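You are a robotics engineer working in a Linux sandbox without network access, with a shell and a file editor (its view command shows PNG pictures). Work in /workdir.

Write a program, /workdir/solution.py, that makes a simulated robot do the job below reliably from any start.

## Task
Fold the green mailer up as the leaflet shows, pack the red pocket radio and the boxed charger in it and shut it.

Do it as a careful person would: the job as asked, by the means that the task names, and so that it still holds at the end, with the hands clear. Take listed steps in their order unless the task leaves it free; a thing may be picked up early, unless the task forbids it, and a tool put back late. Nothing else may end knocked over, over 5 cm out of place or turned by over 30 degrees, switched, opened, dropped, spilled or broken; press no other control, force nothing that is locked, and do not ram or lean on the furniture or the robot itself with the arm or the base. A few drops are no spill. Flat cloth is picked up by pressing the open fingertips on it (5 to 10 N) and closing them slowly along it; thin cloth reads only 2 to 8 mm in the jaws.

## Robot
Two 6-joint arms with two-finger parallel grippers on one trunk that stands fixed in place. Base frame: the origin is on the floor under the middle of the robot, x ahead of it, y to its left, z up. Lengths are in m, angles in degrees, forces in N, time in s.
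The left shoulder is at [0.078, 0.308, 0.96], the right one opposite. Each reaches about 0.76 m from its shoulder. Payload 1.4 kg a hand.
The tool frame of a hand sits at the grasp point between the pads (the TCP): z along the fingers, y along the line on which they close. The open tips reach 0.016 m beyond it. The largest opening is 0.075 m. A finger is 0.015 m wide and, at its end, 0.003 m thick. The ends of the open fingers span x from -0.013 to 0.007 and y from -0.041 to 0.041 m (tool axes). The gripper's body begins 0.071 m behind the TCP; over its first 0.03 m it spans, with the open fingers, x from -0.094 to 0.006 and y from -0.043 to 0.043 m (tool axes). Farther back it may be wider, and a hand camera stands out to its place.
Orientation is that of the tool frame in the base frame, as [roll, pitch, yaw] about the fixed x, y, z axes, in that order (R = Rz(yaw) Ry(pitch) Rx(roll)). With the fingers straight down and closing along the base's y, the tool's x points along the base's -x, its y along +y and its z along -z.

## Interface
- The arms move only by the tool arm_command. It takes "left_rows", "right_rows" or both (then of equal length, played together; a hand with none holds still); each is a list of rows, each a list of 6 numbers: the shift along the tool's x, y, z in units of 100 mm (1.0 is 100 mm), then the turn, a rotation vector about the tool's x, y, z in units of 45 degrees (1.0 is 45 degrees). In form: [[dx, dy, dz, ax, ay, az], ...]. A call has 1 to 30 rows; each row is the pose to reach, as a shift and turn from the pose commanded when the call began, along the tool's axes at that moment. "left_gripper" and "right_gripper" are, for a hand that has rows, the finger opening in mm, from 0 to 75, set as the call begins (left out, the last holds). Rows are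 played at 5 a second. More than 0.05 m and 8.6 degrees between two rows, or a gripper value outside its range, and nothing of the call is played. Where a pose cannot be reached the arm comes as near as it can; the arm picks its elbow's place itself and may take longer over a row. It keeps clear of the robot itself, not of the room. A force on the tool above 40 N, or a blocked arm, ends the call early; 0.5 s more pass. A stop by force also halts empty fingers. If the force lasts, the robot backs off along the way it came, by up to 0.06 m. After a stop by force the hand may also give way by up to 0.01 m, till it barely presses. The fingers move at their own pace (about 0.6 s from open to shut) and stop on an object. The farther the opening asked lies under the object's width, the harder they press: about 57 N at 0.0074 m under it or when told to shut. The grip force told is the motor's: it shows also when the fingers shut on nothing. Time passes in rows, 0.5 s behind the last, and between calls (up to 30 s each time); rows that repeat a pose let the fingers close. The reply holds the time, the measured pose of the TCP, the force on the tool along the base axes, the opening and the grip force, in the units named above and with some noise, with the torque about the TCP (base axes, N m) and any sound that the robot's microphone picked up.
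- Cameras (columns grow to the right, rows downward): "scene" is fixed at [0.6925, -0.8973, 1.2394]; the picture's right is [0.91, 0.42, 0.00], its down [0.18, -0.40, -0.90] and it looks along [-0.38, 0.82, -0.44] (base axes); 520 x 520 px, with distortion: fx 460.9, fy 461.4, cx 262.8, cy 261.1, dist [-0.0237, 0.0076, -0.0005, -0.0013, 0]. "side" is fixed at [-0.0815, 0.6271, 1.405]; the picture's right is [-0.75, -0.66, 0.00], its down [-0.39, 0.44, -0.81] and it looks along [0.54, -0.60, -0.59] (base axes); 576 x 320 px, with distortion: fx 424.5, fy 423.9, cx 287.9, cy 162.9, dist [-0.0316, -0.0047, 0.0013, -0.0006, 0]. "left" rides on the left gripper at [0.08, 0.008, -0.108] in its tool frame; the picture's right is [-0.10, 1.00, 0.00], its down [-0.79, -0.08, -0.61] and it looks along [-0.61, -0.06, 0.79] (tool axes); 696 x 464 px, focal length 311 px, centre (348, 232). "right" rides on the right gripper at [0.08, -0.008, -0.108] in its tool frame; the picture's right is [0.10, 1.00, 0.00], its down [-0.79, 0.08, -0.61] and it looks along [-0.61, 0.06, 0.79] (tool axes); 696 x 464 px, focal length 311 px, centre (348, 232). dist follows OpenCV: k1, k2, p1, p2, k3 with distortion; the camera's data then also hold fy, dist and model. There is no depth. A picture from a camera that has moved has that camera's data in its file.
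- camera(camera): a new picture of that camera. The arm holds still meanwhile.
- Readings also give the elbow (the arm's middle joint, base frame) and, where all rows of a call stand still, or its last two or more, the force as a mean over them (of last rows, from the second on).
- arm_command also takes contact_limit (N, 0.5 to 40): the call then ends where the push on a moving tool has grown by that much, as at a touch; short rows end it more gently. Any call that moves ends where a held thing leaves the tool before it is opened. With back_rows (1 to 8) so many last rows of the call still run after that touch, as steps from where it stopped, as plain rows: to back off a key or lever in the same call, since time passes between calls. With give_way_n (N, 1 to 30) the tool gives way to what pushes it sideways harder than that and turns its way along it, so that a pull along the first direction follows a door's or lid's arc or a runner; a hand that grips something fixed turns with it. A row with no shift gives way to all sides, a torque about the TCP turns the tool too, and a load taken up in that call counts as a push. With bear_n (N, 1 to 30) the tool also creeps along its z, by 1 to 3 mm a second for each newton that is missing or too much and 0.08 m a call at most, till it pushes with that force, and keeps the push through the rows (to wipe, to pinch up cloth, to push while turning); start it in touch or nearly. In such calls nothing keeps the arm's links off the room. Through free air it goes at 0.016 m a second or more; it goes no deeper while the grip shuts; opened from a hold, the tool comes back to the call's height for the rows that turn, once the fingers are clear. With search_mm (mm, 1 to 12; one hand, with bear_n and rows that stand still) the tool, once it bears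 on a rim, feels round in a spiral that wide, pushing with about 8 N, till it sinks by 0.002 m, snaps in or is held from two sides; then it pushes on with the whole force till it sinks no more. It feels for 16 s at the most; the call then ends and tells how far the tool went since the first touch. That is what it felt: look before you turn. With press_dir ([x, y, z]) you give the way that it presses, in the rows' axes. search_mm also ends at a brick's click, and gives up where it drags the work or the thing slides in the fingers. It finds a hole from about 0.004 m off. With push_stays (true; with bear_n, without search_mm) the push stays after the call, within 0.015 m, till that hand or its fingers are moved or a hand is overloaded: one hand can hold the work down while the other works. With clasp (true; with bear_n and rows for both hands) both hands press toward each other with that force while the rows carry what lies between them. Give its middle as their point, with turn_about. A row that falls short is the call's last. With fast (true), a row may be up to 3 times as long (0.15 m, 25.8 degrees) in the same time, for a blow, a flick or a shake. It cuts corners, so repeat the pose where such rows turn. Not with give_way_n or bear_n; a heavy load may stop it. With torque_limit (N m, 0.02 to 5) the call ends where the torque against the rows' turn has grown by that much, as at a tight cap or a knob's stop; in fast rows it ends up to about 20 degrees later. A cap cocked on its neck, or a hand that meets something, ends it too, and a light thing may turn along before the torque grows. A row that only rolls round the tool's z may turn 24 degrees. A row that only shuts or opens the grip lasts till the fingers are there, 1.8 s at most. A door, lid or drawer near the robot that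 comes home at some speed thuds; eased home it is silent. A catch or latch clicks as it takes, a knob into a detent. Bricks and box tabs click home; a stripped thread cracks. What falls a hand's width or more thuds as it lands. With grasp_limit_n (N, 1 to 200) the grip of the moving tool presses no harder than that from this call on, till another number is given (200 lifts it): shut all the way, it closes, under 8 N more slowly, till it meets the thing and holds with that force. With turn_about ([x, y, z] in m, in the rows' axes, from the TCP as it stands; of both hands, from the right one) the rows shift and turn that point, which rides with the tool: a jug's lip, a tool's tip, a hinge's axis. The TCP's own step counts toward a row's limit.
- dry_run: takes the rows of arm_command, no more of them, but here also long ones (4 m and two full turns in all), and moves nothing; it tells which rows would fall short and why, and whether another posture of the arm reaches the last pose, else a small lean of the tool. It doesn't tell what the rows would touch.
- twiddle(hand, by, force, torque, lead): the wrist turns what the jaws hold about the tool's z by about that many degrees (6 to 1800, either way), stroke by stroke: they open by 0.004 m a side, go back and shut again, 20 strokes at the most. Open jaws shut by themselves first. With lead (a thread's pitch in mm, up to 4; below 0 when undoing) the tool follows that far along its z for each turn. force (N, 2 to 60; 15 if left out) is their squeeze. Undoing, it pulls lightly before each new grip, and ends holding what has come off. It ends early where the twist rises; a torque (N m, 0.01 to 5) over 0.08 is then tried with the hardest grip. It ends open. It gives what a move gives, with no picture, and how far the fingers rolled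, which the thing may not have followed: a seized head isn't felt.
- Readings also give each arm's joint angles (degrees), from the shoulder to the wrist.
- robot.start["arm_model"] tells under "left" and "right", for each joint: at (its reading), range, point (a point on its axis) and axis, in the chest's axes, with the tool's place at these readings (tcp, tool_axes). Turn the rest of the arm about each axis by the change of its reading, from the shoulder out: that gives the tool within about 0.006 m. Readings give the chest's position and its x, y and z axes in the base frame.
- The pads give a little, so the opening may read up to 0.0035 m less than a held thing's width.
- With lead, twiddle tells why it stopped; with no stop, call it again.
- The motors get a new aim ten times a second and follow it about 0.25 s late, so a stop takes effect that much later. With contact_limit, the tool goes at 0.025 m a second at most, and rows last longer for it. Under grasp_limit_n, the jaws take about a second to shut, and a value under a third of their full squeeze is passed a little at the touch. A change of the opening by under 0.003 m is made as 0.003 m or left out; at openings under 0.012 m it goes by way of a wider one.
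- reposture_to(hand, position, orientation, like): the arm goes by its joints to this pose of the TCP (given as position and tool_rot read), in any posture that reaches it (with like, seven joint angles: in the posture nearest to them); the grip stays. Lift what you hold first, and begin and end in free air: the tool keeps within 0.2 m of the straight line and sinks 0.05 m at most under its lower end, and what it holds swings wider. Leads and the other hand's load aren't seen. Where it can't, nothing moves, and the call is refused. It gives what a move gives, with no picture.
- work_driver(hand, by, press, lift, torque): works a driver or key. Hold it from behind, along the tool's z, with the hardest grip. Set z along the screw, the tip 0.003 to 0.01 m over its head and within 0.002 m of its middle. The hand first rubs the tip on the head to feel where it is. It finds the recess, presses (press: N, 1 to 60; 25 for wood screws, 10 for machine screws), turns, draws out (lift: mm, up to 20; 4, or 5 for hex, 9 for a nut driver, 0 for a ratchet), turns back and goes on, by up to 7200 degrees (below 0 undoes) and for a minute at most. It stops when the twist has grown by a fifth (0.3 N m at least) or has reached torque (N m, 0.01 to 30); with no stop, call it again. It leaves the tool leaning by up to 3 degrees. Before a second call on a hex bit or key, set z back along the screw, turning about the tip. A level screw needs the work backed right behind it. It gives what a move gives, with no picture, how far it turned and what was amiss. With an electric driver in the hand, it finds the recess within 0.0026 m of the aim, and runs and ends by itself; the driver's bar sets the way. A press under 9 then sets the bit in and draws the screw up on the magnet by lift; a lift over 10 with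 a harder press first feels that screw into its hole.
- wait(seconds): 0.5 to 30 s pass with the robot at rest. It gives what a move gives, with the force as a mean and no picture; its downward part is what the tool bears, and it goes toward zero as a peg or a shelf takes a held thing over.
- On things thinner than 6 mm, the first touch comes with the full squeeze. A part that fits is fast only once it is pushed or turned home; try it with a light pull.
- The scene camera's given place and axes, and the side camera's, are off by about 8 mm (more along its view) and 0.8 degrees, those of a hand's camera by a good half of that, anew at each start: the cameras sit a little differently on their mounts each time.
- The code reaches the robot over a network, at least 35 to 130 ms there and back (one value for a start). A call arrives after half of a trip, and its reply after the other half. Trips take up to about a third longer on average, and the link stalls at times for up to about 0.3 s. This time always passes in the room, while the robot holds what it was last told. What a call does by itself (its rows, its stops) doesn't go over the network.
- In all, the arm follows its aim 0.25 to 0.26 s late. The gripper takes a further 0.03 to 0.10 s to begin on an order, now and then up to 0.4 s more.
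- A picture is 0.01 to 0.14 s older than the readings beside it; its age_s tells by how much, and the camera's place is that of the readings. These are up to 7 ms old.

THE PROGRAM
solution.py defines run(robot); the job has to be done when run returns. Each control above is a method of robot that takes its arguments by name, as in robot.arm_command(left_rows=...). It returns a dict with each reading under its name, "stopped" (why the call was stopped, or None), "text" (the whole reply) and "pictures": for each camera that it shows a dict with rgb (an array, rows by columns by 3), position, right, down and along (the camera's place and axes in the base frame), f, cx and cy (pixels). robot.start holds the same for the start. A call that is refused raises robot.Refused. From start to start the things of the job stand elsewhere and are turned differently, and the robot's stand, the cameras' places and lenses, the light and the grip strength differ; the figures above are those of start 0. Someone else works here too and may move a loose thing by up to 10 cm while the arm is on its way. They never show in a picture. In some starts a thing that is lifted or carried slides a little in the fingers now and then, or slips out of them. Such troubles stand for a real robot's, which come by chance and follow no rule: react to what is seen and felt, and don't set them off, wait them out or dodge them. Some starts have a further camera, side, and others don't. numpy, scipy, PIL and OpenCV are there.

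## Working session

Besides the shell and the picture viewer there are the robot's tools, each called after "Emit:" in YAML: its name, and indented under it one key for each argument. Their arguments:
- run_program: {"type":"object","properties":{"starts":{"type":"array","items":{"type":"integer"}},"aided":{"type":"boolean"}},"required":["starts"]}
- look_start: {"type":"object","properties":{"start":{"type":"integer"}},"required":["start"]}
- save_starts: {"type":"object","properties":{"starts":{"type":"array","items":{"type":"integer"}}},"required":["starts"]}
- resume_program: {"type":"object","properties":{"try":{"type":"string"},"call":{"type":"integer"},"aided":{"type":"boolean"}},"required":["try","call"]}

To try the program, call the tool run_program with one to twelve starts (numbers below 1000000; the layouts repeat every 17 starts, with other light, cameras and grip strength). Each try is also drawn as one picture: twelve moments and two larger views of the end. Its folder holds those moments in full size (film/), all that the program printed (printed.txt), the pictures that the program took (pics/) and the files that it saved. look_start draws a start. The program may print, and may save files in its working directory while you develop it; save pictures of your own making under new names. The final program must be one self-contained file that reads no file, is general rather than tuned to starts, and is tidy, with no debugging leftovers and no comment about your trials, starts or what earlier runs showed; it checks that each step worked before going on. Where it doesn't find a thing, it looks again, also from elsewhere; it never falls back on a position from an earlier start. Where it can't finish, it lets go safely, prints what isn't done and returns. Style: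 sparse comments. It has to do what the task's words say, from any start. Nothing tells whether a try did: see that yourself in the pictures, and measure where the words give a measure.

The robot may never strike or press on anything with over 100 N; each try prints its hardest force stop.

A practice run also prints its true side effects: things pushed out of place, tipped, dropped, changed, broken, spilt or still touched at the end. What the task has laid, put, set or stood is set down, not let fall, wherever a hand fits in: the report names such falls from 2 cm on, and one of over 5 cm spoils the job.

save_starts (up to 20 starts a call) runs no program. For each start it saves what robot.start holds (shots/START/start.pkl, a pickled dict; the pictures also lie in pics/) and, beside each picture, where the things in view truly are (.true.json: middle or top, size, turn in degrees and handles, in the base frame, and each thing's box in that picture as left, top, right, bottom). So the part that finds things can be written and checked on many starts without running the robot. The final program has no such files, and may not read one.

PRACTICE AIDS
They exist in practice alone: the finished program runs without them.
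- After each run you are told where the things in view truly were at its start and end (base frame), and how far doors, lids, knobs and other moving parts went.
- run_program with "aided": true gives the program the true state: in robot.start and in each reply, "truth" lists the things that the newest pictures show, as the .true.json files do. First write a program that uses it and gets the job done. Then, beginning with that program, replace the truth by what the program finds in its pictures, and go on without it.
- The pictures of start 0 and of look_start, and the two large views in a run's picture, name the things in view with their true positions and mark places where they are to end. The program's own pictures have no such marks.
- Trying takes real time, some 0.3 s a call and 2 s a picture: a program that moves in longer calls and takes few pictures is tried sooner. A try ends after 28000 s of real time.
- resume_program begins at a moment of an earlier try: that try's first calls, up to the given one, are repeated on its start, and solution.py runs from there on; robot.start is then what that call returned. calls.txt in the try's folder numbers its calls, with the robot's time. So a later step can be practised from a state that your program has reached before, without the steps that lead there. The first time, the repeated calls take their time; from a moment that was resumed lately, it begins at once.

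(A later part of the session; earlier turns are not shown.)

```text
truly, at the end (base frame, m): green mailer middle [0.394, -0.035, 0.741], turned -93.0 degrees; red pocket radio middle [0.405, -0.022, 0.752], turned -92.0 degrees; green mailer inside top [0.398, -0.035, 0.743], turned -93.0 degrees; boxed charger middle [0.4, -0.05, 0.769], turned 87.0 degrees; leaflet middle [0.527, 0.32, 0.873], turned -80.0 degrees; green mailer right wall top middle [0.39, -0.125, 0.799], turned to 94.7 degrees (shut 90.0, open 0.0); green mailer right lid wing middle [0.388, -0.115, 0.813], turned to 92.8 degrees (shut 90.0, open 0.0); green mailer right front ear middle [0.361, -0.123, 0.769], turned to 89.5 degrees (shut 90.0, open 0.0); green mailer right outer wall middle [0.39, -0.128, 0.771], turned to 89.6 degrees (shut 90.0, open 0.0); green mailer tuck flap middle [0.342, -0.032, 0.849], turned to 62.5 degrees (shut 90.0, open 0.0); green mailer left wall top middle [0.398, 0.056, 0.799], turned to 94.3 degrees (shut 90.0, open 0.0); green mailer left lid wing middle [0.395, 0.047, 0.813], turned to 92.5 degrees (shut 90.0, open 0.0); green mailer lid middle [0.404, -0.035, 0.83], turned to 51.5 degrees (shut 90.0, open 0.0); green mailer left outer wall middle [0.398, 0.059, 0.771], turned to 89.6 degrees (shut 90.0, open 0.0); green mailer left inner wall middle [0.398, 0.052, 0.771], turned to 85.0 degrees (shut 90.0, open 0.0); green mailer front wall middle [0.343, -0.032, 0.77], turned to 90.8 degrees (shut 90.0, open 0.0)
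truly, parts that move: green mailer left back ear turns from 90 (shut) to 0 (open) degrees: 0 at the start, -22.1 to 154.8 on the way, 89.5 at the end; green mailer left lid wing turns from 90 (shut) to 0 (open) degrees: 0 at the start, -0.6 to 172 on the way, 92.5 at the end; green mailer left outer wall turns from 90 (shut) to 0 (open) degrees: -0 at the start, -0 to 90.4 on the way, 89.6 at the end; green mailer back wall turns from 90 (shut) to 0 (open) degrees: -0 at the start, -0 to 147.1 on the way, 91.3 at the end; green mailer left wall top turns from 90 (shut) to 0 (open) degrees: -0 at the start, -0 to 95.3 on the way, 94.3 at the end; green mailer lid turns from 90 (shut) to 0 (open) degrees: -0 at the start, -3.1 to 85 on the way, 51.5 at the end; green mailer left inner wall turns from 90 (shut) to 0 (open) degrees: -0 at the start, -1.4 to 111.2 on the way, 85 at the end; green mailer right front ear turns from 90 (shut) to 0 (open) degrees: -0 at the start, -21.2 to 167.7 on the way, 89.5 at the end
#474 MISSED radio w0.0 dz-0.2
DONE 636 1971

start 43: the program ran to its end; ended at 1102 s after 560 calls; force stops 0; side effects: none; picture: runs/081_start43/film.png
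truly, at the start (base frame, m): green mailer middle [0.449, 0.108, 0.741], turned -98.0 degrees; red pocket radio middle [0.499, -0.193, 0.749], turned 2.0 degrees; green mailer inside top [0.452, 0.108, 0.743], turned -98.0 degrees; boxed charger middle [0.429, 0.379, 0.748], turned 170.0 degrees; green mailer left front ear middle [0.386, 0.23, 0.741], turned to -0.0 degrees (shut 90.0, open 0.0); green mailer left wall top middle [0.47, 0.262, 0.741], turned to -0.0 degrees (shut 90.0, open 0.0); green mailer left inner wall middle [0.474, 0.293, 0.741], turned to -0.0 degrees (shut 90.0, open 0.0); green mailer left outer wall middle [0.465, 0.23, 0.741], turned to -0.0 degrees (shut 90.0, open 0.0); green mailer front wall middle [0.369, 0.119, 0.741], turned to 0.0 degrees (shut 90.0, open 0.0); green mailer left back ear middle [0.542, 0.209, 0.741], turned to 0.0 degrees (shut 90.0, open 0.0); green mailer back wall middle [0.528, 0.097, 0.741], turned to -0.0 degrees (shut 90.0, open 0.0); green mailer left lid wing middle [0.621, 0.188, 0.741], turned to 0.0 degrees (shut 90.0, open 0.0); green mailer right front ear middle [0.355, 0.008, 0.741], turned to -0.0 degrees (shut 90.0, open 0.0); green mailer right outer wall middle [0.432, -0.013, 0.741], turned to -0.0 degrees (shut 90.0, open 0.0); green mailer lid middle [0.606, 0.086, 0.741], turned to -0.0 degrees (shut 90.0, open 0.0); leaflet middle [0.7, 0.446, 0.873], turned -92.0 degrees
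truly, at the end (base frame, m): green mailer middle [0.398, -0.034, 0.742], turned -88.0 degrees; red pocket radio middle [0.49, -0.423, 0.749], turned 17.0 degrees; green mailer inside top [0.402, -0.033, 0.743], turned -88.0 degrees; boxed charger middle [0.429, 0.379, 0.748], turned 170.0 degrees; green mailer right inner wall middle [0.402, -0.155, 0.805], turned to 71.8 degrees (shut 90.0, open 0.0); green mailer left wall top middle [0.395, 0.057, 0.799], turned to 95.0 degrees (shut 90.0, open 0.0); green mailer right front ear middle [0.372, -0.125, 0.769], turned to 88.6 degrees (shut 90.0, open 0.0); green mailer left lid wing middle [0.447, 0.071, 0.85], turned to -0.8 degrees (shut 90.0, open 0.0); green mailer left front ear middle [0.366, 0.056, 0.769], turned to 89.4 degrees (shut 90.0, open 0.0); green mailer right wall top middle [0.402, -0.173, 0.782], turned to 22.9 degrees (shut 90.0, open 0.0); green mailer right lid wing middle [0.454, -0.135, 0.85], turned to -1.3 degrees (shut 90.0, open 0.0); green mailer left outer wall middle [0.395, 0.06, 0.771], turned to 89.5 degrees (shut 90.0, open 0.0); green mailer left inner wall middle [0.395, 0.053, 0.771], turned to 84.2 degrees (shut 90.0, open 0.0); green mailer right outer wall middle [0.402, -0.149, 0.76], turned to 39.5 degrees (shut 90.0, open 0.0); green mailer front wall middle [0.346, -0.035, 0.77], turned to 89.7 degrees (shut 90.0, open 0.0); green mailer left back ear middle [0.424, 0.057, 0.769], turned to 89.4 degrees (shut 90.0, open 0.0)
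truly, parts that move: green mailer left front ear turns from 90 (shut) to 0 (open) degrees: -0 at the start, -26.7 to 170.9 on the way, 89.4 at the end; green mailer left wall top turns from 90 (shut) to 0 (open) degrees: -0 at the start, -0.1 to 108.9 on the way, 95 at the end; green mailer left inner wall turns from 90 (shut) to 0 (open) degrees: -0 at the start, -0.9 to 109.4 on the way, 84.2 at the end; green mailer left outer wall turns from 90 (shut) to 0 (open) degrees: -0 at the start, -0 to 90.3 on the way, 89.5 at the end; green mailer front wall turns from 90 (shut) to 0 (open) degrees: 0 at the start, 0 to 146.3 on the way, 89.7 at the end; green mailer left back ear turns from 90 (shut) to 0 (open) degrees: 0 at the start, -26.4 to 159 on the way, 89.4 at the end; green mailer back wall turns from 90 (shut) to 0 (open) degrees: -0 at the start, -0 to 148.7 on the way, 89.5 at the end; green mailer left lid wing turns from 90 (shut) to 0 (open) degrees: 0 at the start, -3.6 to 0 on the way, -0.8 at the end
#471 AGAIN the right side wall does not lock
#513 AGAIN the right side wall does not lock
#560 AGAIN the right side wall does not lock
#560 TROUBLE in the right side wall: the right side wall does not lock

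start 44: the program ran to its end; ended at 1139 s after 626 calls; force stops 0; side effects: none; picture: runs/081_start44/film.png
truly, at the start (base frame, m): green mailer middle [0.453, -0.157, 0.741], turned -29.0 degrees; red pocket radio middle [0.552, -0.461, 0.749], turned 36.0 degrees; green mailer inside top [0.455, -0.154, 0.743], turned -29.0 degrees; boxed charger middle [0.385, 0.223, 0.748], turned -123.0 degrees; green mailer left inner wall middle [0.29, -0.066, 0.741], turned to -0.0 degrees (shut 90.0, open 0.0); green mailer left wall top middle [0.318, -0.082, 0.741], turned to -0.0 degrees (shut 90.0, open 0.0); green mailer left back ear middle [0.393, -0.033, 0.741], turned to 0.0 degrees (shut 90.0, open 0.0); green mailer left lid wing middle [0.441, 0.032, 0.741], turned to 0.0 degrees (shut 90.0, open 0.0); green mailer left outer wall middle [0.346, -0.097, 0.741], turned to -0.0 degrees (shut 90.0, open 0.0); green mailer left front ear middle [0.316, -0.171, 0.741], turned to -0.0 degrees (shut 90.0, open 0.0); green mailer back wall middle [0.492, -0.087, 0.741], turned to -0.0 degrees (shut 90.0, open 0.0); green mailer lid middle [0.531, -0.018, 0.741], turned to -0.0 degrees (shut 90.0, open 0.0); green mailer tuck flap middle [0.567, 0.048, 0.741], turned to -0.0 degrees (shut 90.0, open 0.0); green mailer front wall middle [0.414, -0.227, 0.741], turned to 0.0 degrees (shut 90.0, open 0.0); green mailer right lid wing middle [0.621, -0.068, 0.741], turned to 0.0 degrees (shut 90.0, open 0.0); green mailer right back ear middle [0.589, -0.143, 0.741], turned to 0.0 degrees (shut 90.0, open 0.0)
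truly, at the end (base frame, m): green mailer middle [0.395, -0.034, 0.741], turned -97.0 degrees; red pocket radio middle [0.406, -0.027, 0.752], turned 85.0 degrees; green mailer inside top [0.399, -0.035, 0.743], turned -97.0 degrees; boxed charger middle [0.402, -0.048, 0.769], turned 83.0 degrees; green mailer right wall top middle [0.384, -0.124, 0.799], turned to 94.7 degrees (shut 90.0, open 0.0); green mailer right front ear middle [0.355, -0.12, 0.769], turned to 89.4 degrees (shut 90.0, open 0.0); green mailer right outer wall middle [0.384, -0.127, 0.771], turned to 89.5 degrees (shut 90.0, open 0.0); green mailer right inner wall middle [0.384, -0.12, 0.771], turned to 84.6 degrees (shut 90.0, open 0.0); green mailer right lid wing middle [0.386, -0.115, 0.777], turned to 92.7 degrees (shut 90.0, open 0.0); green mailer right back ear middle [0.412, -0.127, 0.769], turned to 89.5 degrees (shut 90.0, open 0.0); green mailer left front ear middle [0.376, 0.059, 0.769], turned to 89.4 degrees (shut 90.0, open 0.0); green mailer left wall top middle [0.405, 0.055, 0.799], turned to 94.7 degrees (shut 90.0, open 0.0); leaflet middle [0.68, 0.307, 0.873], turned -91.0 degrees; green mailer left outer wall middle [0.406, 0.059, 0.771], turned to 89.5 degrees (shut 90.0, open 0.0); green mailer left inner wall middle [0.405, 0.052, 0.771], turned to 84.5 degrees (shut 90.0, open 0.0); green mailer left lid wing middle [0.405, 0.047, 0.777], turned to 89.8 degrees (shut 90.0, open 0.0)
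truly, parts that move: green mailer left inner wall turns from 90 (shut) to 0 (open) degrees: -0 at the start, -1.2 to 109.4 on the way, 84.5 at the end; green mailer left wall top turns from 90 (shut) to 0 (open) degrees: -0 at the start, -0 to 99.4 on the way, 94.7 at the end; green mailer left back ear turns from 90 (shut) to 0 (open) degrees: 0 at the start, -23.3 to 154.1 on the way, 89.5 at the end; green mailer left lid wing turns from 90 (shut) to 0 (open) degrees: 0 at the start, -2.2 to 167.7 on the way, 89.8 at the end; green mailer left outer wall turns from 90 (shut) to 0 (open) degrees: -0 at the start, -0 to 90.4 on the way, 89.5 at the end; green mailer left front ear turns from 90 (shut) to 0 (open) degrees: -0 at the start, -16.7 to 169.5 on the way, 89.4 at the end; green mailer back wall turns from 90 (shut) to 0 (open) degrees: -0 at the start, -0 to 147.6 on the way, 91.1 at the end; green mailer lid turns from 90 (shut) to 0 (open) degrees: -0 at the start, -4.1 to 90.4 on the way, 90.4 at the end
DONE 626 1901

start 45: the program ran to its end; ended at 1134 s after 630 calls; force stops 0; side effects: none; picture: runs/081_start45/film.png
truly, at the start (base frame, m): green mailer middle [0.42, -0.029, 0.741], turned -69.0 degrees; red pocket radio middle [0.452, -0.304, 0.749], turned 5.0 degrees; green mailer inside top [0.424, -0.028, 0.743], turned -69.0 degrees; boxed charger middle [0.394, 0.233, 0.748], turned -154.0 degrees; green mailer left wall top middle [0.364, 0.115, 0.741], turned to -0.0 degrees (shut 90.0, open 0.0); green mailer left inner wall middle [0.352, 0.144, 0.741], turned to -0.0 degrees (shut 90.0, open 0.0); green mailer left front ear middle [0.306, 0.046, 0.741], turned to -0.0 degrees (shut 90.0,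 open 0.0); green mailer left outer wall middle [0.376, 0.085, 0.741], turned to -0.0 degrees (shut 90.0, open 0.0); green mailer left back ear middle [0.453, 0.104, 0.741], turned to 0.0 degrees (shut 90.0, open 0.0); green mailer front wall middle [0.346, -0.059, 0.741], turned to 0.0 degrees (shut 90.0, open 0.0); green mailer back wall middle [0.496, 0.0, 0.741], turned to -0.0 degrees (shut 90.0, open 0.0); green mailer left lid wing middle [0.531, 0.125, 0.741], turned to 0.0 degrees (shut 90.0, open 0.0); green mailer lid middle [0.569, 0.029, 0.741], turned to -0.0 degrees (shut 90.0, open 0.0); green mailer right front ear middle [0.388, -0.163, 0.741], turned to -0.0 degrees (shut 90.0, open 0.0); green mailer right outer wall middle [0.465, -0.143, 0.741], turned to -0.0 degrees (shut 90.0, open 0.0); green mailer right back ear middle [0.535, -0.105, 0.741], turned to 0.0 degrees (shut 90.0, open 0.0)
truly, at the end (base frame, m): green mailer middle [0.378, -0.034, 0.741], turned -100.0 degrees; red pocket radio middle [0.388, -0.028, 0.752], turned 78.0 degrees; green mailer inside top [0.382, -0.035, 0.743], turned -100.0 degrees; boxed charger middle [0.384, -0.048, 0.769], turned 79.0 degrees; green mailer right lid wing middle [0.361, -0.114, 0.812], turned to 89.2 degrees (shut 90.0, open 0.0); green mailer tuck flap middle [0.324, -0.024, 0.852], turned to 50.0 degrees (shut 90.0, open 0.0); green mailer right wall top middle [0.362, -0.123, 0.799], turned to 94.8 degrees (shut 90.0, open 0.0); green mailer left lid wing middle [0.39, 0.046, 0.812], turned to 92.5 degrees (shut 90.0, open 0.0); green mailer left wall top middle [0.395, 0.055, 0.799], turned to 94.6 degrees (shut 90.0, open 0.0); green mailer right front ear middle [0.334, -0.117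, 0.769], turned to 89.5 degrees (shut 90.0, open 0.0); green mailer right outer wall middle [0.361, -0.126, 0.771], turned to 89.6 degrees (shut 90.0, open 0.0); green mailer right inner wall middle [0.363, -0.119, 0.771], turned to 84.5 degrees (shut 90.0, open 0.0); green mailer lid middle [0.388, -0.036, 0.829], turned to 52.8 degrees (shut 90.0, open 0.0); green mailer left front ear middle [0.367, 0.06, 0.769], turned to 89.5 degrees (shut 90.0, open 0.0); green mailer right back ear middle [0.39, -0.128, 0.769], turned to 89.5 degrees (shut 90.0, open 0.0); green mailer left outer wall middle [0.395, 0.058, 0.771], turned to 89.6 degrees (shut 90.0, open 0.0)
truly, parts that move: green mailer left wall top turns from 90 (shut) to 0 (open) degrees: -0 at the start, -0 to 95.3 on the way, 94.6 at the end; green mailer left inner wall turns from 90 (shut) to 0 (open) degrees: -0 at the start, -1.3 to 109.7 on the way, 84.7 at the end; green mailer left front ear turns from 90 (shut) to 0 (open) degrees: -0 at the start, -23.4 to 171 on the way, 89.5 at the end; green mailer left outer wall turns from 90 (shut) to 0 (open) degrees: -0 at the start, -0 to 90.4 on the way, 89.6 at the end; green mailer left back ear turns from 90 (shut) to 0 (open) degrees: 0 at the start, -23.6 to 153.3 on the way, 89.5 at the end; green mailer front wall turns from 90 (shut) to 0 (open) degrees: 0 at the start, 0 to 145.2 on the way, 90.9 at the end; green mailer back wall turns from 90 (shut) to 0 (open) degrees: -0 at the start, -0 to 147.8 on the way, 91.2 at the end; green mailer left lid wing turns from 90 (shut) to 0 (open) degrees: 0 at the start, -0.1 to 171.8 on the way, 92.5 at the end
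#47 MISSED radio w0.0 dz-3.6
#630 TROUBLE in shutting the lid: the lid is half shut with the tuck outside

start 46: the program ran to its end; ended at 1066 s after 571 calls; force stops 0; side effects: none; picture: runs/081_start46/film.png
truly, at the start (base frame, m): green mailer middle [0.495, -0.19, 0.741], turned 123.0 degrees; red pocket radio middle [0.411, -0.461, 0.749], turned 128.0 degrees; green mailer inside top [0.491, -0.192, 0.743], turned 123.0 degrees; boxed charger middle [0.497, 0.114, 0.748], turned -28.0 degrees; green mailer left lid wing middle [0.417, -0.363, 0.741], turned to 0.0 degrees (shut 90.0, open 0.0); green mailer tuck flap middle [0.298, -0.318, 0.741], turned to -0.0 degrees (shut 90.0, open 0.0); green mailer lid middle [0.361, -0.277, 0.741], turned to -0.0 degrees (shut 90.0, open 0.0); green mailer left back ear middle [0.49, -0.327, 0.741], turned to 0.0 degrees (shut 90.0, open 0.0); green mailer back wall middle [0.427, -0.234, 0.741], turned to -0.0 degrees (shut 90.0, open 0.0); green mailer right lid wing middle [0.304, -0.19, 0.741], turned to 0.0 degrees (shut 90.0, open 0.0); green mailer left outer wall middle [0.561, -0.292, 0.741], turned to -0.0 degrees (shut 90.0, open 0.0); green mailer right back ear middle [0.367, -0.139, 0.741], turned to 0.0 degrees (shut 90.0, open 0.0); green mailer left wall top middle [0.579, -0.319, 0.741], turned to -0.0 degrees (shut 90.0, open 0.0); green mailer left inner wall middle [0.596, -0.346, 0.741], turned to -0.0 degrees (shut 90.0, open 0.0); green mailer right outer wall middle [0.428, -0.087, 0.741], turned to -0.0 degrees (shut 90.0, open 0.0); green mailer left front ear middle [0.622, -0.241, 0.741], turned to -0.0 degrees (shut 90.0, open 0.0)
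truly, at the end (base frame, m): green mailer middle [0.373, -0.034, 0.741], turned -93.0 degrees; red pocket radio middle [0.379, -0.026, 0.752], turned -92.0 degrees; green mailer inside top [0.377, -0.034, 0.743], turned -93.0 degrees; boxed charger middle [0.377, -0.044, 0.769], turned -93.0 degrees; green mailer right wall top middle [0.369, -0.124, 0.799], turned to 94.7 degrees (shut 90.0, open 0.0); green mailer right front ear middle [0.34, -0.122, 0.769], turned to 89.5 degrees (shut 90.0, open 0.0); green mailer right outer wall middle [0.369, -0.127, 0.771], turned to 89.5 degrees (shut 90.0, open 0.0); green mailer right inner wall middle [0.369, -0.12, 0.771], turned to 84.6 degrees (shut 90.0, open 0.0); green mailer right lid wing middle [0.371, -0.115, 0.779], turned to 90.9 degrees (shut 90.0, open 0.0); green mailer right back ear middle [0.398, -0.125, 0.769], turned to 89.4 degrees (shut 90.0, open 0.0); green mailer left wall top middle [0.378, 0.056, 0.799], turned to 94.7 degrees (shut 90.0, open 0.0); green mailer left front ear middle [0.349, 0.058, 0.769], turned to 89.5 degrees (shut 90.0, open 0.0); green mailer left outer wall middle [0.378, 0.06, 0.771], turned to 89.5 degrees (shut 90.0, open 0.0); green mailer left inner wall middle [0.378, 0.053, 0.771], turned to 84.6 degrees (shut 90.0, open 0.0); green mailer left lid wing middle [0.379, 0.047, 0.779], turned to 93.1 degrees (shut 90.0, open 0.0); green mailer lid middle [0.375, -0.034, 0.8], turned to 89.8 degrees (shut 90.0, open 0.0)
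truly, parts that move: green mailer left lid wing turns from 90 (shut) to 0 (open) degrees: 0 at the start, -2.2 to 171 on the way, 93.1 at the end; green mailer tuck flap turns from 90 (shut) to 0 (open) degrees: -0 at the start, -1.4 to 132.7 on the way, 89.8 at the end; green mailer lid turns from 90 (shut) to 0 (open) degrees: -0 at the start, -3.9 to 89.8 on the way, 89.8 at the end; green mailer left back ear turns from 90 (shut) to 0 (open) degrees: 0 at the start, -22.6 to 158.7 on the way, 89.4 at the end; green mailer back wall turns from 90 (shut) to 0 (open) degrees: -0 at the start, -0 to 147.3 on the way, 89.7 at the end; green mailer right lid wing turns from 90 (shut) to 0 (open) degrees: 0 at the start, -0.9 to 169.5 on the way, 90.9 at the end; green mailer left outer wall turns from 90 (shut) to 0 (open) degrees: -0 at the start, -0 to 90.4 on the way, 89.5 at the end; green mailer right back ear turns from 90 (shut) to 0 (open) degrees: 0 at the start, -22.6 to 156.5 on the way, 89.4 at the end
DONE 571 1818

start 49: the program ran to its end; ended at 1146 s after 604 calls; force stops 0; side effects: none; picture: runs/081_start49/film.png
truly, at the start (base frame, m): green mailer middle [0.492, -0.008, 0.741], turned 162.0 degrees; red pocket radio middle [0.48, -0.429, 0.749], turned 24.0 degrees; green mailer inside top [0.491, -0.012, 0.743], turned 162.0 degrees; boxed charger middle [0.46, 0.198, 0.748], turned -79.0 degrees; leaflet middle [0.654, 0.356, 0.873], turned -96.0 degrees; green mailer tuck flap middle [0.419, -0.231, 0.741], turned to -0.0 degrees (shut 90.0, open 0.0); green mailer right front ear middle [0.41, 0.102, 0.741], turned to -0.0 degrees (shut 90.0, open 0.0); green mailer right inner wall middle [0.315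, 0.05, 0.741], turned to -0.0 degrees (shut 90.0, open 0.0)
truly, at the end (base frame, m): green mailer middle [0.385, -0.03, 0.741], turned -93.0 degrees; red pocket radio middle [0.391, -0.024, 0.752], turned 87.0 degrees; green mailer inside top [0.389, -0.03, 0.743], turned -93.0 degrees; boxed charger middle [0.388, -0.044, 0.769], turned 88.0 degrees; green mailer right wall top middle [0.379, -0.12, 0.799], turned to 94.7 degrees (shut 90.0, open 0.0); green mailer right front ear middle [0.35, -0.118, 0.769], turned to 89.4 degrees (shut 90.0, open 0.0); green mailer right outer wall middle [0.379, -0.123, 0.771], turned to 89.6 degrees (shut 90.0, open 0.0); green mailer right lid wing middle [0.379, -0.111, 0.781], turned to 91.6 degrees (shut 90.0, open 0.0); green mailer right inner wall middle [0.38, -0.116, 0.771], turned to 84.6 degrees (shut 90.0, open 0.0); green mailer right back ear middle [0.408, -0.122, 0.769], turned to 89.5 degrees (shut 90.0, open 0.0); leaflet middle [0.654, 0.356, 0.873], turned -96.0 degrees; green mailer left wall top middle [0.39, 0.06, 0.799], turned to 94.3 degrees (shut 90.0, open 0.0); green mailer left front ear middle [0.361, 0.062, 0.769], turned to 89.4 degrees (shut 90.0, open 0.0); green mailer left outer wall middle [0.39, 0.063, 0.771], turned to 89.5 degrees (shut 90.0, open 0.0); green mailer left inner wall middle [0.39, 0.056, 0.771], turned to 85.0 degrees (shut 90.0, open 0.0); green mailer left lid wing middle [0.388, 0.051, 0.781], turned to 92.9 degrees (shut 90.0, open 0.0)
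truly, parts that move: green mailer tuck flap turns from 90 (shut) to 0 (open) degrees: -0 at the start, -1.4 to 123.7 on the way, 93.8 at the end; green mailer right front ear turns from 90 (shut) to 0 (open) degrees: -0 at the start, -24.6 to 171.6 on the way, 89.4 at the end; green mailer right inner wall turns from 90 (shut) to 0 (open) degrees: -0 at the start, -1.8 to 108.4 on the way, 84.6 at the end; green mailer right lid wing turns from 90 (shut) to 0 (open) degrees: 0 at the start, -3 to 172 on the way, 91.6 at the end; green mailer lid turns from 90 (shut) to 0 (open) degrees: -0 at the start, -4.2 to 85.6 on the way, 85.6 at the end; green mailer left lid wing turns from 90 (shut) to 0 (open) degrees: 0 at the start, -2.8 to 171.7 on the way, 92.9 at the end; green mailer right back ear turns from 90 (shut) to 0 (open) degrees: 0 at the start, -23.9 to 157.6 on the way, 89.5 at the end; green mailer back wall turns from 90 (shut) to 0 (open) degrees: -0 at the start, -0 to 147.7 on the way, 91.3 at the end
#406 MISSED radio w74.9 dz11.5
#447 DROPPED charger
#467 AGAIN the charger does not get into the mailer
DONE 604 1903

start 50: the program ran to its end; ended at 1093 s after 589 calls; force stops 0; side effects: none; picture: runs/081_start50/film.png
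truly, at the start (base frame, m): green mailer middle [0.465, 0.009, 0.741], turned 61.0 degrees; red pocket radio middle [0.582, -0.351, 0.749], turned -176.0 degrees; green mailer inside top [0.461, 0.011, 0.743], turned 61.0 degrees; boxed charger middle [0.462, 0.285, 0.748], turned 22.0 degrees; green mailer lid middle [0.325, 0.087, 0.741], turned to -0.0 degrees (shut 90.0, open 0.0); green mailer tuck flap middle [0.26, 0.123, 0.741], turned to -0.0 degrees (shut 90.0, open 0.0); green mailer right lid wing middle [0.375, 0.177, 0.741], turned to 0.0 degrees (shut 90.0, open 0.0); green mailer back wall middle [0.394, 0.049, 0.741], turned to -0.0 degrees (shut 90.0, open 0.0); green mailer left lid wing middle [0.275, -0.003, 0.741], turned to 0.0 degrees (shut 90.0, open 0.0); green mailer right back ear middle [0.45, 0.146, 0.741], turned to 0.0 degrees (shut 90.0, open 0.0); green mailer left back ear middle [0.341, -0.05, 0.741], turned to 0.0 degrees (shut 90.0, open 0.0); green mailer right outer wall middle [0.524, 0.116, 0.741], turned to -0.0 degrees (shut 90.0, open 0.0); green mailer right wall top middle [0.54, 0.145, 0.741], turned to -0.0 degrees (shut 90.0, open 0.0); green mailer left outer wall middle [0.405, -0.098, 0.741], turned to -0.0 degrees (shut 90.0, open 0.0); green mailer right inner wall middle [0.555, 0.172, 0.741], turned to -0.0 degrees (shut 90.0, open 0.0); green mailer left wall top middle [0.389, -0.126, 0.741], turned to -0.0 degrees (shut 90.0, open 0.0)
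truly, at the end (base frame, m): green mailer middle [0.388, -0.049, 0.741], turned -93.0 degrees; red pocket radio middle [0.396, -0.039, 0.752], turned -93.0 degrees; green mailer inside top [0.392, -0.049, 0.743], turned -93.0 degrees; boxed charger middle [0.396, -0.059, 0.769], turned -94.0 degrees; green mailer tuck flap middle [0.356, -0.047, 0.882], turned to 54.6 degrees (shut 90.0, open 0.0); green mailer right lid wing middle [0.388, -0.13, 0.829], turned to 91.1 degrees (shut 90.0, open 0.0); green mailer left lid wing middle [0.397, 0.032, 0.829], turned to 91.9 degrees (shut 90.0, open 0.0); green mailer right wall top middle [0.382, -0.139, 0.799], turned to 94.6 degrees (shut 90.0, open 0.0); green mailer left wall top middle [0.393, 0.042, 0.799], turned to 94.6 degrees (shut 90.0, open 0.0); green mailer right front ear middle [0.354, -0.137, 0.769], turned to 89.5 degrees (shut 90.0, open 0.0); green mailer left front ear middle [0.364, 0.043, 0.769], turned to 89.5 degrees (shut 90.0, open 0.0); green mailer lid middle [0.41, -0.05, 0.841], turned to 34.1 degrees (shut 90.0, open 0.0); green mailer right outer wall middle [0.382, -0.142, 0.771], turned to 89.6 degrees (shut 90.0, open 0.0); green mailer right inner wall middle [0.383, -0.135, 0.771], turned to 84.6 degrees (shut 90.0, open 0.0); green mailer left outer wall middle [0.393, 0.045, 0.771], turned to 89.6 degrees (shut 90.0, open 0.0); green mailer left inner wall middle [0.393, 0.038, 0.771], turned to 84.6 degrees (shut 90.0, open 0.0)
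truly, parts that move: green mailer lid turns from 90 (shut) to 0 (open) degrees: -0 at the start, -3.7 to 59 on the way, 34.1 at the end; green mailer tuck flap turns from 90 (shut) to 0 (open) degrees: -0 at the start, -2.1 to 115.8 on the way, 54.6 at the end; green mailer right lid wing turns from 90 (shut) to 0 (open) degrees: 0 at the start, 0 to 170.2 on the way, 91.1 at the end; green mailer back wall turns from 90 (shut) to 0 (open) degrees: -0 at the start, -0 to 148.7 on the way, 90.5 at the end; green mailer left lid wing turns from 90 (shut) to 0 (open) degrees: 0 at the start, -0.1 to 169.4 on the way, 91.9 at the end; green mailer right back ear turns from 90 (shut) to 0 (open) degrees: 0 at the start, -26.3 to 155.6 on the way, 89.5 at the end; green mailer left back ear turns from 90 (shut) to 0 (open) degrees: 0 at the start, -26.3 to 154.4 on the way, 89.5 at the end; green mailer right outer wall turns from 90 (shut) to 0 (open) degrees: -0 at the start, -0 to 90.4 on the way, 89.6 at the end
#589 TROUBLE in shutting the lid: the lid is half shut with the tuck outside
```

```bash
cd /workdir
for s in 41 45 50 49 35; do echo == $s; grep -n "ck " runs/081_start$s/log.txt | tail -2; awk '/ck ck_9|ck 9/{f=1} f' runs/081_start$s/log.txt | cut -c1-170 | head -30; done 2>&1 | head -150; sed -n 1,203p src/devx.py | grep -n "def watch" -A14
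```

```text
== 41
117:#629 w pressed to 57.4 lid 85 tuck 61 box [391. -34.] r[ 7. 66.]
119:#636 ck 10 call 636
#572 ck 9 call 572
#572 --- shutting the lid t1857
#580 w 0 90 k0.90 give40 err[-0. -0. -3.] lid 8 tuck 81 box [381. -32.] r[-50. 150.]
#583 w 0 99 k0.85 give35 err[-2.  2.  2.] lid 7 tuck 83 box [381. -32.] r[-50. 150.]
#586 w 0 108 k0.89 give29 err[-2.  6.  7.] lid 5 tuck 90 box [381. -32.] r[-50. 150.]
#589 w 0 114 k1.00 give26 err[-2.  6.  8.] lid 5 tuck 98 box [381. -32.] r[-50. 150.]
#592 w 0 114 k1.12 give26 err[-2.  6.  5.] lid 5 tuck 102 box [381. -32.] r[-50. 150.]
#596 w 5 114 k1.17 give22 err[-2.  8.  5.] lid 8 tuck 105 box [381. -32.] r[ 52. 137.]
#599 w 15 114 k1.19 give15 err[-2.  9.  5.] lid 16 tuck 107 box [381. -32.] r[ 39. 135.]
#602 w 24 114 k1.12 give11 err[-3.  5.  3.] lid 28 tuck 107 box [381. -32.] r[ 27. 123.]
#605 w 32 114 k1.01 give10 err[-4.  2. -4.] lid 40 tuck 109 box [381. -32.] r[ 18. 110.]
#608 w 40 115 k0.74 give11 err[-0.  0. -2.] lid 54 tuck 94 box [386. -33.] r[16. 96.]
#611 w 47 116 k0.70 give12 err[-2.  0. -2.] lid 62 tuck 83 box [389. -33.] r[15. 88.]
#614 w 54 116 k0.70 give15 err[-2.  2. -1.] lid 69 tuck 79 box [391. -33.] r[12. 83.]
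#617 w 60 115 k0.70 give17 err[-3.  3.  0.] lid 74 tuck 78 box [391. -33.] r[11. 78.]
#620 w 66 111 k0.70 give18 err[-5.  8.  2.] lid 81 tuck 64 box [391. -33.] r[ 7. 70.]
#623 w 73 106 k0.70 give18 err[-5. 13.  5.] lid 83 tuck 61 box [391. -33.] r[ 6. 68.]
#629 w pressed to 57.4 lid 85 tuck 61 box [391. -34.] r[ 7. 66.]
#635 SEEN [384. -40.] -93 moved [19. -9.] -4 mis 0.387>0.088 err [-10.0, -5.0, 0] l=79/52 t=86/62
#636 ck 10 call 636
== 45
106:#624 w pressed to 64.4 lid 87 tuck 40 box [378. -33.] r[ 3. 64.]
108:#630 TROUBLE in shutting the lid: the lid is half shut with the tuck outside
#567 ck 9 call 567
#567 --- shutting the lid t1857
#575 w 0 90 k0.90 give41 err[-0. -2. -3.] lid 10 tuck 77 box [376. -32.] r[-52. 150.]
#578 w 0 99 k0.85 give36 err[-2.  1.  3.] lid 9 tuck 78 box [376. -32.] r[-52. 150.]
#581 w 0 108 k0.92 give30 err[-1.  4. 10.] lid 7 tuck 82 box [376. -32.] r[-52. 150.]
#584 w 0 114 k1.10 give26 err[-1.  7. 13.] lid 5 tuck 87 box [376. -32.] r[-52. 150.]
#587 w 0 114 k1.34 give26 err[-1.  7. 12.] lid 5 tuck 92 box [376. -32.] r[-52. 150.]
#591 w 5 114 k1.56 give22 err[-2.  9. 11.] lid 8 tuck 97 box [376. -32.] r[ 48. 136.]
#594 w 15 114 k1.70 give15 err[-2. 10. 10.] lid 17 tuck 105 box [376. -32.] r[ 35. 133.]
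#597 w 24 114 k1.70 give11 err[-2.  7.  7.] lid 28 tuck 110 box [376. -32.] r[ 24. 120.]
#600 w 32 114 k1.68 give10 err[-15.  10.  -5.] lid 64 tuck 63 box [379. -33.] r[ 0. 93.]
#603 w 40 115 k0.91 give10 err[-7. 14.  7.] lid 68 tuck 63 box [378. -33.] r[ 1. 83.]
#606 w 47 116 k0.70 give13 err[-4. 11.  9.] lid 71 tuck 63 box [378. -33.] r[ 4. 79.]
#609 w 54 116 k0.70 give15 err[-4. 13. 10.] lid 75 tuck 63 box [378. -33.] r[ 3. 75.]
#612 w 60 115 k0.70 give17 err[-3. 14. 12.] lid 78 tuck 63 box [378. -33.] r[ 2. 71.]
#615 w 66 111 k0.70 give18 err[-5. 13.  9.] lid 82 tuck 63 box [378. -33.] r[ 1. 68.]
#618 w 73 106 k0.70 give19 err[-4. 12.  9.] lid 84 tuck 59 box [378. -33.] r[ 2. 66.]
#624 w pressed to 64.4 lid 87 tuck 40 box [378. -33.] r[ 3. 64.]
#630 SEEN [373. -35.] -101 moved [ 2. -3.] -11 mis 0.261>0.016 err [-5.0, -1.0, -1] l=52/53 t=52/50
#630 TROUBLE in shutting the lid: the lid is half shut with the tuck outside
== 50
98:#583 w pressed to 58.7 lid 59 tuck 107 box [376. -42.] r[18. 88.]
100:#589 TROUBLE in shutting the lid: the lid is half shut with the tuck outside
#526 ck 9 call 526
#526 --- shutting the lid t1756
#534 w 0 90 k0.90 give39 err[-0. -1. -3.] lid 7 tuck 82 box [372. -42.] r[-55. 150.]
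#537 w 0 99 k0.86 give34 err[-1.  2.  2.] lid 6 tuck 85 box [372. -42.] r[-55. 150.]
#540 w 0 108 k0.89 give29 err[-1.  5.  7.] lid 4 tuck 91 box [372. -42.] r[-55. 150.]
#543 w 0 114 k1.01 give25 err[-1.  6.  8.] lid 3 tuck 98 box [372. -42.] r[-55. 150.]
#546 w 0 114 k1.15 give25 err[-1.  4.  4.] lid 4 tuck 105 box [372. -42.] r[-54. 150.]
#550 w 5 114 k1.20 give22 err[-2.  8.  6.] lid 7 tuck 106 box [372. -42.] r[ 52. 137.]
#553 w 15 114 k1.25 give15 err[-2.  9.  6.] lid 15 tuck 110 box [372. -42.] r[ 38. 134.]
#556 w 24 114 k1.21 give12 err[-3.  7.  5.] lid 25 tuck 112 box [372. -42.] r[ 29. 122.]
#559 w 32 114 k1.07 give10 err[-4.  4. -1.] lid 38 tuck 116 box [372. -42.] r[ 21. 109.]
#562 w 40 115 k0.81 give11 err[ 0.  0. -1.] lid 50 tuck 112 box [373. -42.] r[16. 96.]
#565 w 47 116 k0.79 give13 err[-0. -0. -1.] lid 59 tuck 105 box [376. -42.] r[15. 89.]
#568 w 54 116 k0.81 give15 err[1. 0. 2.] lid 59 tuck 105 box [376. -42.] r[15. 89.]
#571 w 60 115 k0.80 give17 err[3. 0. 4.] lid 59 tuck 105 box [376. -42.] r[15. 89.]
#574 w 66 111 k0.80 give18 err[-1.  3.  3.] lid 59 tuck 105 box [376. -42.] r[16. 89.]
#577 w 73 106 k0.80 give18 err[-2.  6.  4.] lid 59 tuck 105 box [376. -42.] r[18. 88.]
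#583 w pressed to 58.7 lid 59 tuck 107 box [376. -42.] r[18. 88.]
#589 SEEN [383. -40.] -92 moved [17. -7.] -3 mis 0.644>0.023 err [-5.0, 9.0, 1] l=35/34 t=54/55
#589 TROUBLE in shutting the lid: the lid is half shut with the tuck outside
== 49
103:#597 w pressed to 46.7 lid 86 tuck 94 box [385. -30.] r[ 7. 65.]
105:#604 ck 10 call 604
#540 ck 9 call 540
#540 --- shutting the lid t1788
#548 w 0 90 k0.90 give40 err[ 0. -1. -1.] lid 8 tuck 81 box [373. -29.] r[-51. 150.]
#551 w 0 99 k0.88 give35 err[-1.  2.  5.] lid 7 tuck 82 box [373. -29.] r[-51. 150.]
#554 w 0 108 k0.98 give29 err[-1.  5. 10.] lid 5 tuck 87 box [373. -29.] r[-51. 150.]
#557 w 0 114 k1.17 give26 err[-1.  6. 10.] lid 4 tuck 99 box [373. -29.] r[-51. 150.]
#560 w 0 114 k1.36 give26 err[-1.  6.  6.] lid 5 tuck 108 box [373. -29.] r[-51. 150.]
#564 w 5 114 k1.45 give22 err[-1. 10.  7.] lid 7 tuck 110 box [373. -29.] r[ 48. 137.]
#567 w 15 114 k1.50 give15 err[-2. 11.  7.] lid 16 tuck 117 box [373. -29.] r[ 35. 135.]
#570 w 24 114 k1.45 give11 err[-3.  8.  5.] lid 27 tuck 118 box [373. -29.] r[ 24. 122.]
#573 w 32 114 k1.31 give10 err[-7.  2. -6.] lid 41 tuck 124 box [373. -29.] r[ 16. 107.]
#576 w 40 115 k0.95 give11 err[-6. -1. -7.] lid 51 tuck 122 box [373. -29.] r[11. 96.]
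#579 w 47 116 k0.81 give12 err[-5. -2. -6.] lid 64 tuck 105 box [379. -29.] r[11. 87.]
#582 w 54 116 k0.82 give15 err[-4.  2. -1.] lid 72 tuck 103 box [383. -30.] r[10. 78.]
#585 w 60 115 k0.71 give17 err[-2.  5.  3.] lid 76 tuck 101 box [385. -30.] r[ 9. 75.]
#588 w 66 111 k0.71 give18 err[-4.  7.  1.] lid 79 tuck 99 box [385. -30.] r[ 9. 72.]
#591 w 73 106 k0.71 give19 err[-4. 11.  5.] lid 86 tuck 94 box [385. -30.] r[ 7. 66.]
#597 w pressed to 46.7 lid 86 tuck 94 box [385. -30.] r[ 7. 65.]
#603 SEEN [376. -35.] -94 moved [10. -4.] -5 mis 0.213>0.023 err [-9.0, -5.0, -1] l=85/86 t=90/-99
#604 ck 10 call 604
== 35
105:#602 w pressed to 59.8 lid 91 tuck 88 box [370. -36.] r[ 7. 61.]
107:#609 ck 10 call 609
#545 ck 9 call 545
#545 --- shutting the lid t1757
#553 w 0 90 k0.90 give40 err[-1.  0. -2.] lid 6 tuck 83 box [358. -33.] r[-51. 153.]
#556 w 0 99 k0.86 give35 err[-2.  3.  3.] lid 5 tuck 87 box [358. -33.] r[-51. 153.]
#559 w 0 108 k0.91 give29 err[-2.  5.  7.] lid 4 tuck 94 box [358. -33.] r[-51. 153.]
#562 w 0 114 k1.02 give26 err[-2.  7.  7.] lid 3 tuck 103 box [358. -33.] r[-51. 153.]
#565 w 0 114 k1.13 give26 err[-2.  7.  5.] lid 3 tuck 107 box [358. -33.] r[-51. 153.]
#569 w 5 114 k1.18 give22 err[-2.  9.  6.] lid 6 tuck 108 box [358. -32.] r[ 51. 137.]
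#572 w 15 114 k1.20 give15 err[-3.  9.  7.] lid 14 tuck 112 box [358. -32.] r[ 36. 135.]
#575 w 24 114 k1.19 give11 err[-3.  8.  7.] lid 23 tuck 114 box [358. -32.] r[ 29. 124.]
#578 w 32 114 k1.10 give10 err[-3.  5. -1.] lid 35 tuck 120 box [358. -32.] r[ 20. 111.]
#581 w 40 115 k0.78 give10 err[-2.  2. -2.] lid 44 tuck 119 box [358. -32.] r[19. 99.]
#584 w 47 116 k0.70 give12 err[-1.  1. -2.] lid 51 tuck 119 box [358. -32.] r[16. 93.]
#587 w 54 116 k0.70 give15 err[-2.  1. -3.] lid 60 tuck 114 box [362. -33.] r[15. 86.]
#590 w 60 115 k0.70 give17 err[-3.  2. -3.] lid 69 tuck 104 box [367. -34.] r[14. 80.]
#593 w 66 111 k0.70 give18 err[-4.  4. -2.] lid 73 tuck 102 box [367. -34.] r[13. 76.]
#596 w 73 106 k0.70 give19 err[-6.  6. -0.] lid 78 tuck 100 box [367. -34.] r[12. 72.]
#602 w pressed to 59.8 lid 91 tuck 88 box [370. -36.] r[ 7. 61.]
#608 SEEN [366. -37.] -93 moved [-1. -4.] -3 mis 0.218>0.081 err [-4.0, -1.0, 1] l=162/91 t=90/88
#609 ck 10 call 609
171:def watch(job, tag=''):
172-    if 'DRY' in globals() or not job.rig.robot.truth: return
173-    job.rig.robot.camera(camera='scene'); job.rig.robot.camera(camera='left'); t = job.rig.robot.truth; now = {x['name'].replace('green mailer ', '') for x in job.rig.robot.both}
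174-    g = lambda n: round(t[n]['now']) if n in now else None
175-    log(job, f"w {tag} lid {g('lid')} tuck {g('tuck flap')} box {(1000 * np.array(t['green mailer']['centre'][:2])).round() if 'green mailer' in now else None} r{job.tip_at('right')[1:].round()}")
176-def trace(rig, rows):
177-    if 'DRY' in globals(): return
178-    o = []
179-    for h in rows:
180-        a = rig.arms[h]; q, w = inverse(h, a.read), inverse(h, a.wanted); r = rig.reply
181-        o.append(f"{h[0]} n{len(rows[h])} tip{(1000 * apply(a.true(), TIP)).round().astype(int).tolist()} dq{None if q is None or w is None else (q - w).round(1).tolist()} F{np.round(r.get(h + '_mean force', r[h + '_force'])).astype(int).tolist()} w{1000 * r[h + '_grip_width']:.0f}")
182-    if 'left' in rows and 'JOB' in globals():
183-        near = min(JOB.stand.clearance(body('left', rig.arms['left'].true(T), 40)[::3]).min() for T in rows['left'][::-2])
184-        if near < 0.008: log(JOB, f'near stand {near * 1000:.0f} {sys._getframe(3).f_code.co_name}<{sys._getframe(4).f_code.co_name}')
185-    f = sys._getframe(3); names = []
```

```bash
cd /workdir && cat src/card.py | sed -n 1,86p && sed -n 1,75p src/devx.py
```

```text
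CARD = 2.7


def mirrored(half):
    return half + [(-x, y) for x, y in half[::-1]]


def panel_table():
    """The flat blank in mm (x right, y toward the lid): parent, point and axis of the crease, outline.

    The base and the back wall each rise from the table about the crease that they share.
    """
    panels = {
        'base': (None, (0, 51.4), (-1, 0), mirrored([(93.2, -51.4), (93.2, 51.4)])),
        'front': ('base', (0, -51.4), (-1, 0), mirrored([(5, -100), (9, -104), (10.5, -109.4), (90, -109.4), (90, -51.4)])),
        'back': (None, (0, 51.4), (1, 0), mirrored([(90, 51.4), (90, 109.3)])),
        'lid': ('back', (0, 109.3), (1, 0), mirrored([(82, 109.3), (82, 201.5), (83, 209.3)])),
        'tuck': ('lid', (0, 209.3), (1, 0), mirrored([(78, 209.3), (78, 238), (76, 249), (70, 256.5), (62, 260.3)]))}
    ear = [(90, 54.3), (133, 54.3), (137.3, 58.5), (137.3, 91.5), (112, 106), (90, 107)]
    wing = [(82, 111.5), (90, 113), (100, 117), (108, 123), (118, 134.5), (131.5, 152), (131.5, 185), (82, 201.5)]
    for side, s in (('right', 1), ('left', -1)):
        for name, parent, crease, outline in (
                ('front ear', 'front', 90, [(x, -y) for x, y in ear]), ('back ear', 'back', 90, ear),
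                ('outer', 'base', 93.2, [(93.2, -52.5), (151.3, -52.5), (151.3, 52.5), (93.2, 52.5)]),
                ('top', side + ' outer', 151.3, [(151.3, -48.7), (158.1, -48.7), (158.1, 48.7), (151.3, 48.7)]),
                ('inner', side + ' top', 158.1, [(158.1, -48.5), (214, -45.8), (214, 45.8), (158.1, 48.5)]),
                ('wing', 'lid', 82, wing)):
            panels[f'{side} {name}'] = (parent, (s * crease, 0), (0, -s), [(s * x, y) for x, y in outline])
    return panels


PANELS = panel_table()


def outline_of(name):
    """Anticlockwise corners in metres."""
    pts = np.array(PANELS[name][3], float) / 1000
    return pts if cv2.contourArea(pts.astype(np.float32), True) > 0 else pts[::-1]


def rim_of(name):
    """Points along a panel's edges, with their outward normals."""
    pts, normals, corners = [], [], outline_of(name)
    for a, b in zip(corners, np.roll(corners, -1, 0)):
        length = np.linalg.norm(b - a)
        if length > 0.008:
            t = (b - a) / length
            for s in np.linspace(0.003, length - 0.003, max(2, int(length / 0.004))):
                pts.append([*(a + s * t), 0])
                normals.append([t[1], -t[0], 0])
    return np.reshape(pts, (-1, 3)), np.reshape(normals, (-1, 3))


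CORNERS = {name: np.c_[outline_of(name), np.zeros(len(PANELS[name][3]))] for name in PANELS}
RIMS = {name: rim_of(name) for name in PANELS}


class Mailer:
    """Where the mailer lies and how far each crease is folded."""

    def __init__(self, place, folds=None):
        self.place = place
        self.folds = dict.fromkeys(PANELS, 0.0) | (folds or {})

    def changed(self, folds=None, place=None):
        return Mailer(self.place if place is None else place, self.folds | (folds or {}))

    def frames(self):
        """For each panel, the pose that takes its flat middle plane to where it is."""
        out, level = {}, self.place @ pose(p=mm(0, 0, CARD / 2))
        for name, (parent, point, axis, _) in PANELS.items():
            T = out.get(parent, level)
            out[name] = T @ about(mm(*point, 0), (*axis, 0), self.folds[name]) if self.folds[name] else T
        return out

    def varied(self, x, creases):
        """Turned by x[0] degrees, shifted by x[1:3] mm, and the creases folded further by the rest."""
        return self.changed({name: self.folds[name] + d for name, d in zip(creases, x[3:])}, self.place @ nudge((0, 0, x[0], x[1], x[2], 0)))

    def corners(self):
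        return [apply(T, CORNERS[name]) for name, T in self.frames().items()]

    def rim(self):
        return np.vstack([apply(T, RIMS[name][0][::3]) for name, T in self.frames().items()])


# ---------------- development only
import os, pickle, time, sys, types
def pickles():
    if __name__ != '__main__':
        m = types.ModuleType(__name__); m.__dict__.update(globals()); sys.modules[__name__] = m
np.set_printoptions(suppress=True, precision=1, linewidth=200)
class Spy:
    def __init__(s, robot):
        pickles(); s.r = robot; s.start = robot.start; s.Refused = robot.Refused; s.n = 0; s.truth = {}; s.log = []; s.fresh = []; s.note(robot.start); s.fresh = []
    def note(s, r):
        s.both = s.fresh + (r.get('truth') or []); s.fresh = r.get('truth') or []
        for t in s.fresh: s.truth[t['name'].replace('green mailer ', '')] = t
    def __getattr__(s, name):
        if name.startswith('__'): raise AttributeError(name)
        f = getattr(s.r, name)
        def call(**kw):
            r = f(**kw); s.n += 1
            if name == 'camera': s.note(r)
            if r.get('stopped'):
                open('log.txt', 'a').write(f'#{s.n} STOP {r["stopped"][:100]}\n')
                if 'left the tool' not in r['stopped']: print(f'  #{s.n} STOP', r['stopped'][:100])
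            for l in r['text'].split('\n'):
                if any(w in l for w in ('sound', 'hear', 'short', 'near', 'click', 'micro')):
                    open('log.txt', 'a').write(f'#{s.n} {l[:200]}\n')
                    if 'click' not in l and 'meet the robot' not in l: print(f'  #{s.n}', l[:110])
            return r
        return call
def show(rig, tag=''):
    o = []
    for t in rig.robot.fresh:
        n = t['name']
        if n == 'green mailer': o.append(f"M{t['centre']} y{t['yaw']} t{t['tilt']}")
        elif 'moves' in t and abs(t['now']) > 0.6 and not (getattr(rig, 'brief', 0) and any(w in n for w in (' ear', 'wall'))): o.append(''.join(w[0] for w in n.split()[2:]) + (n.split()[2][1] if len(n.split()) == 3 else '') + f"={t['now']:.0f}")
    print(f'  #{rig.robot.n}', tag, ' '.join(o))
def peek(rig, tag='', cam='scene'):
    v = rig.look(cam); show(rig, tag); t = [t for t in rig.robot.fresh if t['name'] == 'green mailer']; job = globals().get('JOB')
    if t and job and getattr(rig, 'watch', True) and np.hypot(*(t[0]['centre'][:2] - job.mailer.place[:2, 3])) > 0.007: print('MOVED'); raise SystemExit
    return v
def save(job, name):
    spy = job.rig.robot; job.rig.robot = None; rep = job.rig.reply; job.rig.reply = {k: v for k, v in rep.items() if k != 'pictures'}
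    pickle.dump((job, spy.n), open(f'ck_{name}.pkl', 'wb')); job.rig.robot = spy
    log(job, f'ck {name} call {spy.n}')
def load(robot, path):
    pickles()
    job, n = pickle.load(open('/workdir/runs/' + path, 'rb')); job.rig.robot = Spy(robot); job.rig.robot.n = n; globals()['JOB'] = job
    for a in job.arms.values(): a.__dict__.setdefault('unsettled', False)
    if not hasattr(job, 'contents'): job.contents = [20.7, 37.7] if n > 400 and gap(job.items[1].place, job.mailer.place)[0] < 0.05 else []
    for a, b in zip(job.items, job_items()): a.top, a.parts = b.top, b.parts
    return job
BALLS = np.array([(0, 0, 8, 8), (-8, 0, -20, 19), (-18, 0, -45, 27), (-55, 0, -58, 27), (-20, 0, -86, 43), (-68, 0, -86, 43), (-44, 0, -130, 36), (-44, 0, -170, 38), (-44, 0, -210, 38), (45, 0, -110, 22), (88, 0, -117, 29)]) / 1000
def cloud(w):
    P = []
    for z in np.arange(-71, -4, 6.):
        x0 = np.interp(z, [-71, -60, 16], [-90, -80, -5]); t = np.interp(z, [-60, -20, 0, 16], [26, 10, 5.5, 3])
        for s in (1, -1):
            P += [(x, s * (w / 2 + y), z) for x in np.linspace(x0, 7, 5) for y in (0, t)]
    P += [(x, y, z) for x in np.linspace(-94, 6, 7) for y in np.linspace(-43, 43, 6) for z in (-71, -86, -101)]
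    P += [(-44 + 32 * np.cos(a), 32 * np.sin(a), z) for a in np.arange(0, 6.2, .7) for z in np.arange(-110, -200, -15)]
    P += [(x, y, z) for x in (20, 40) for y in (-15, 15) for z in (-100, -125)]
    P += [(x, y, z) for x in (62, 85, 106) for y in (-24, 0, 24) for z in (-96, -118, -140)]
    return np.array(P) / 1000
def _cyl(c, a, r, t0, t1):
    a = vec(*a); u = unit(np.cross(a, (0.3, 0.5, 0.8))); v = np.cross(a, u)
    return [vec(*c) + t * a + k * r * (np.cos(b) * u + np.sin(b) * v) for t in np.linspace(t0, t1, max(2, int((t1 - t0) / 14))) for b in np.arange(0, 6.2, .45) for k in ((1, .5) if t in (t0, t1) else (1,))]
L4 = np.array(_cyl((399, 0, 324), (0, 0, 1), 33, 30, 88) + _cyl((325, 0, 324), (0, 1, 0), 34, -38, 38) + _cyl((365, 0, 324), (0, 1, 0), 22, -38, 38)) / 1000
L3 = np.array(_cyl((325, 0, 324), unit((-245, 0, -60)), 32, 20, 250)) / 1000
def body(h, T, w):
    """points of the hand and wrist, for a commanded or true tool pose"""
    q = inverse(h, T); P = [apply(T, cloud(w))]
    if q is not None:
        F = np.eye(4); o = vec(0, 0.3 * SIDE[h], 0.96)
        for j, ((p, a), d) in enumerate(zip(joint_lines(h)[:4], q - HOME)):
            F = F @ about(p, a, d)
```

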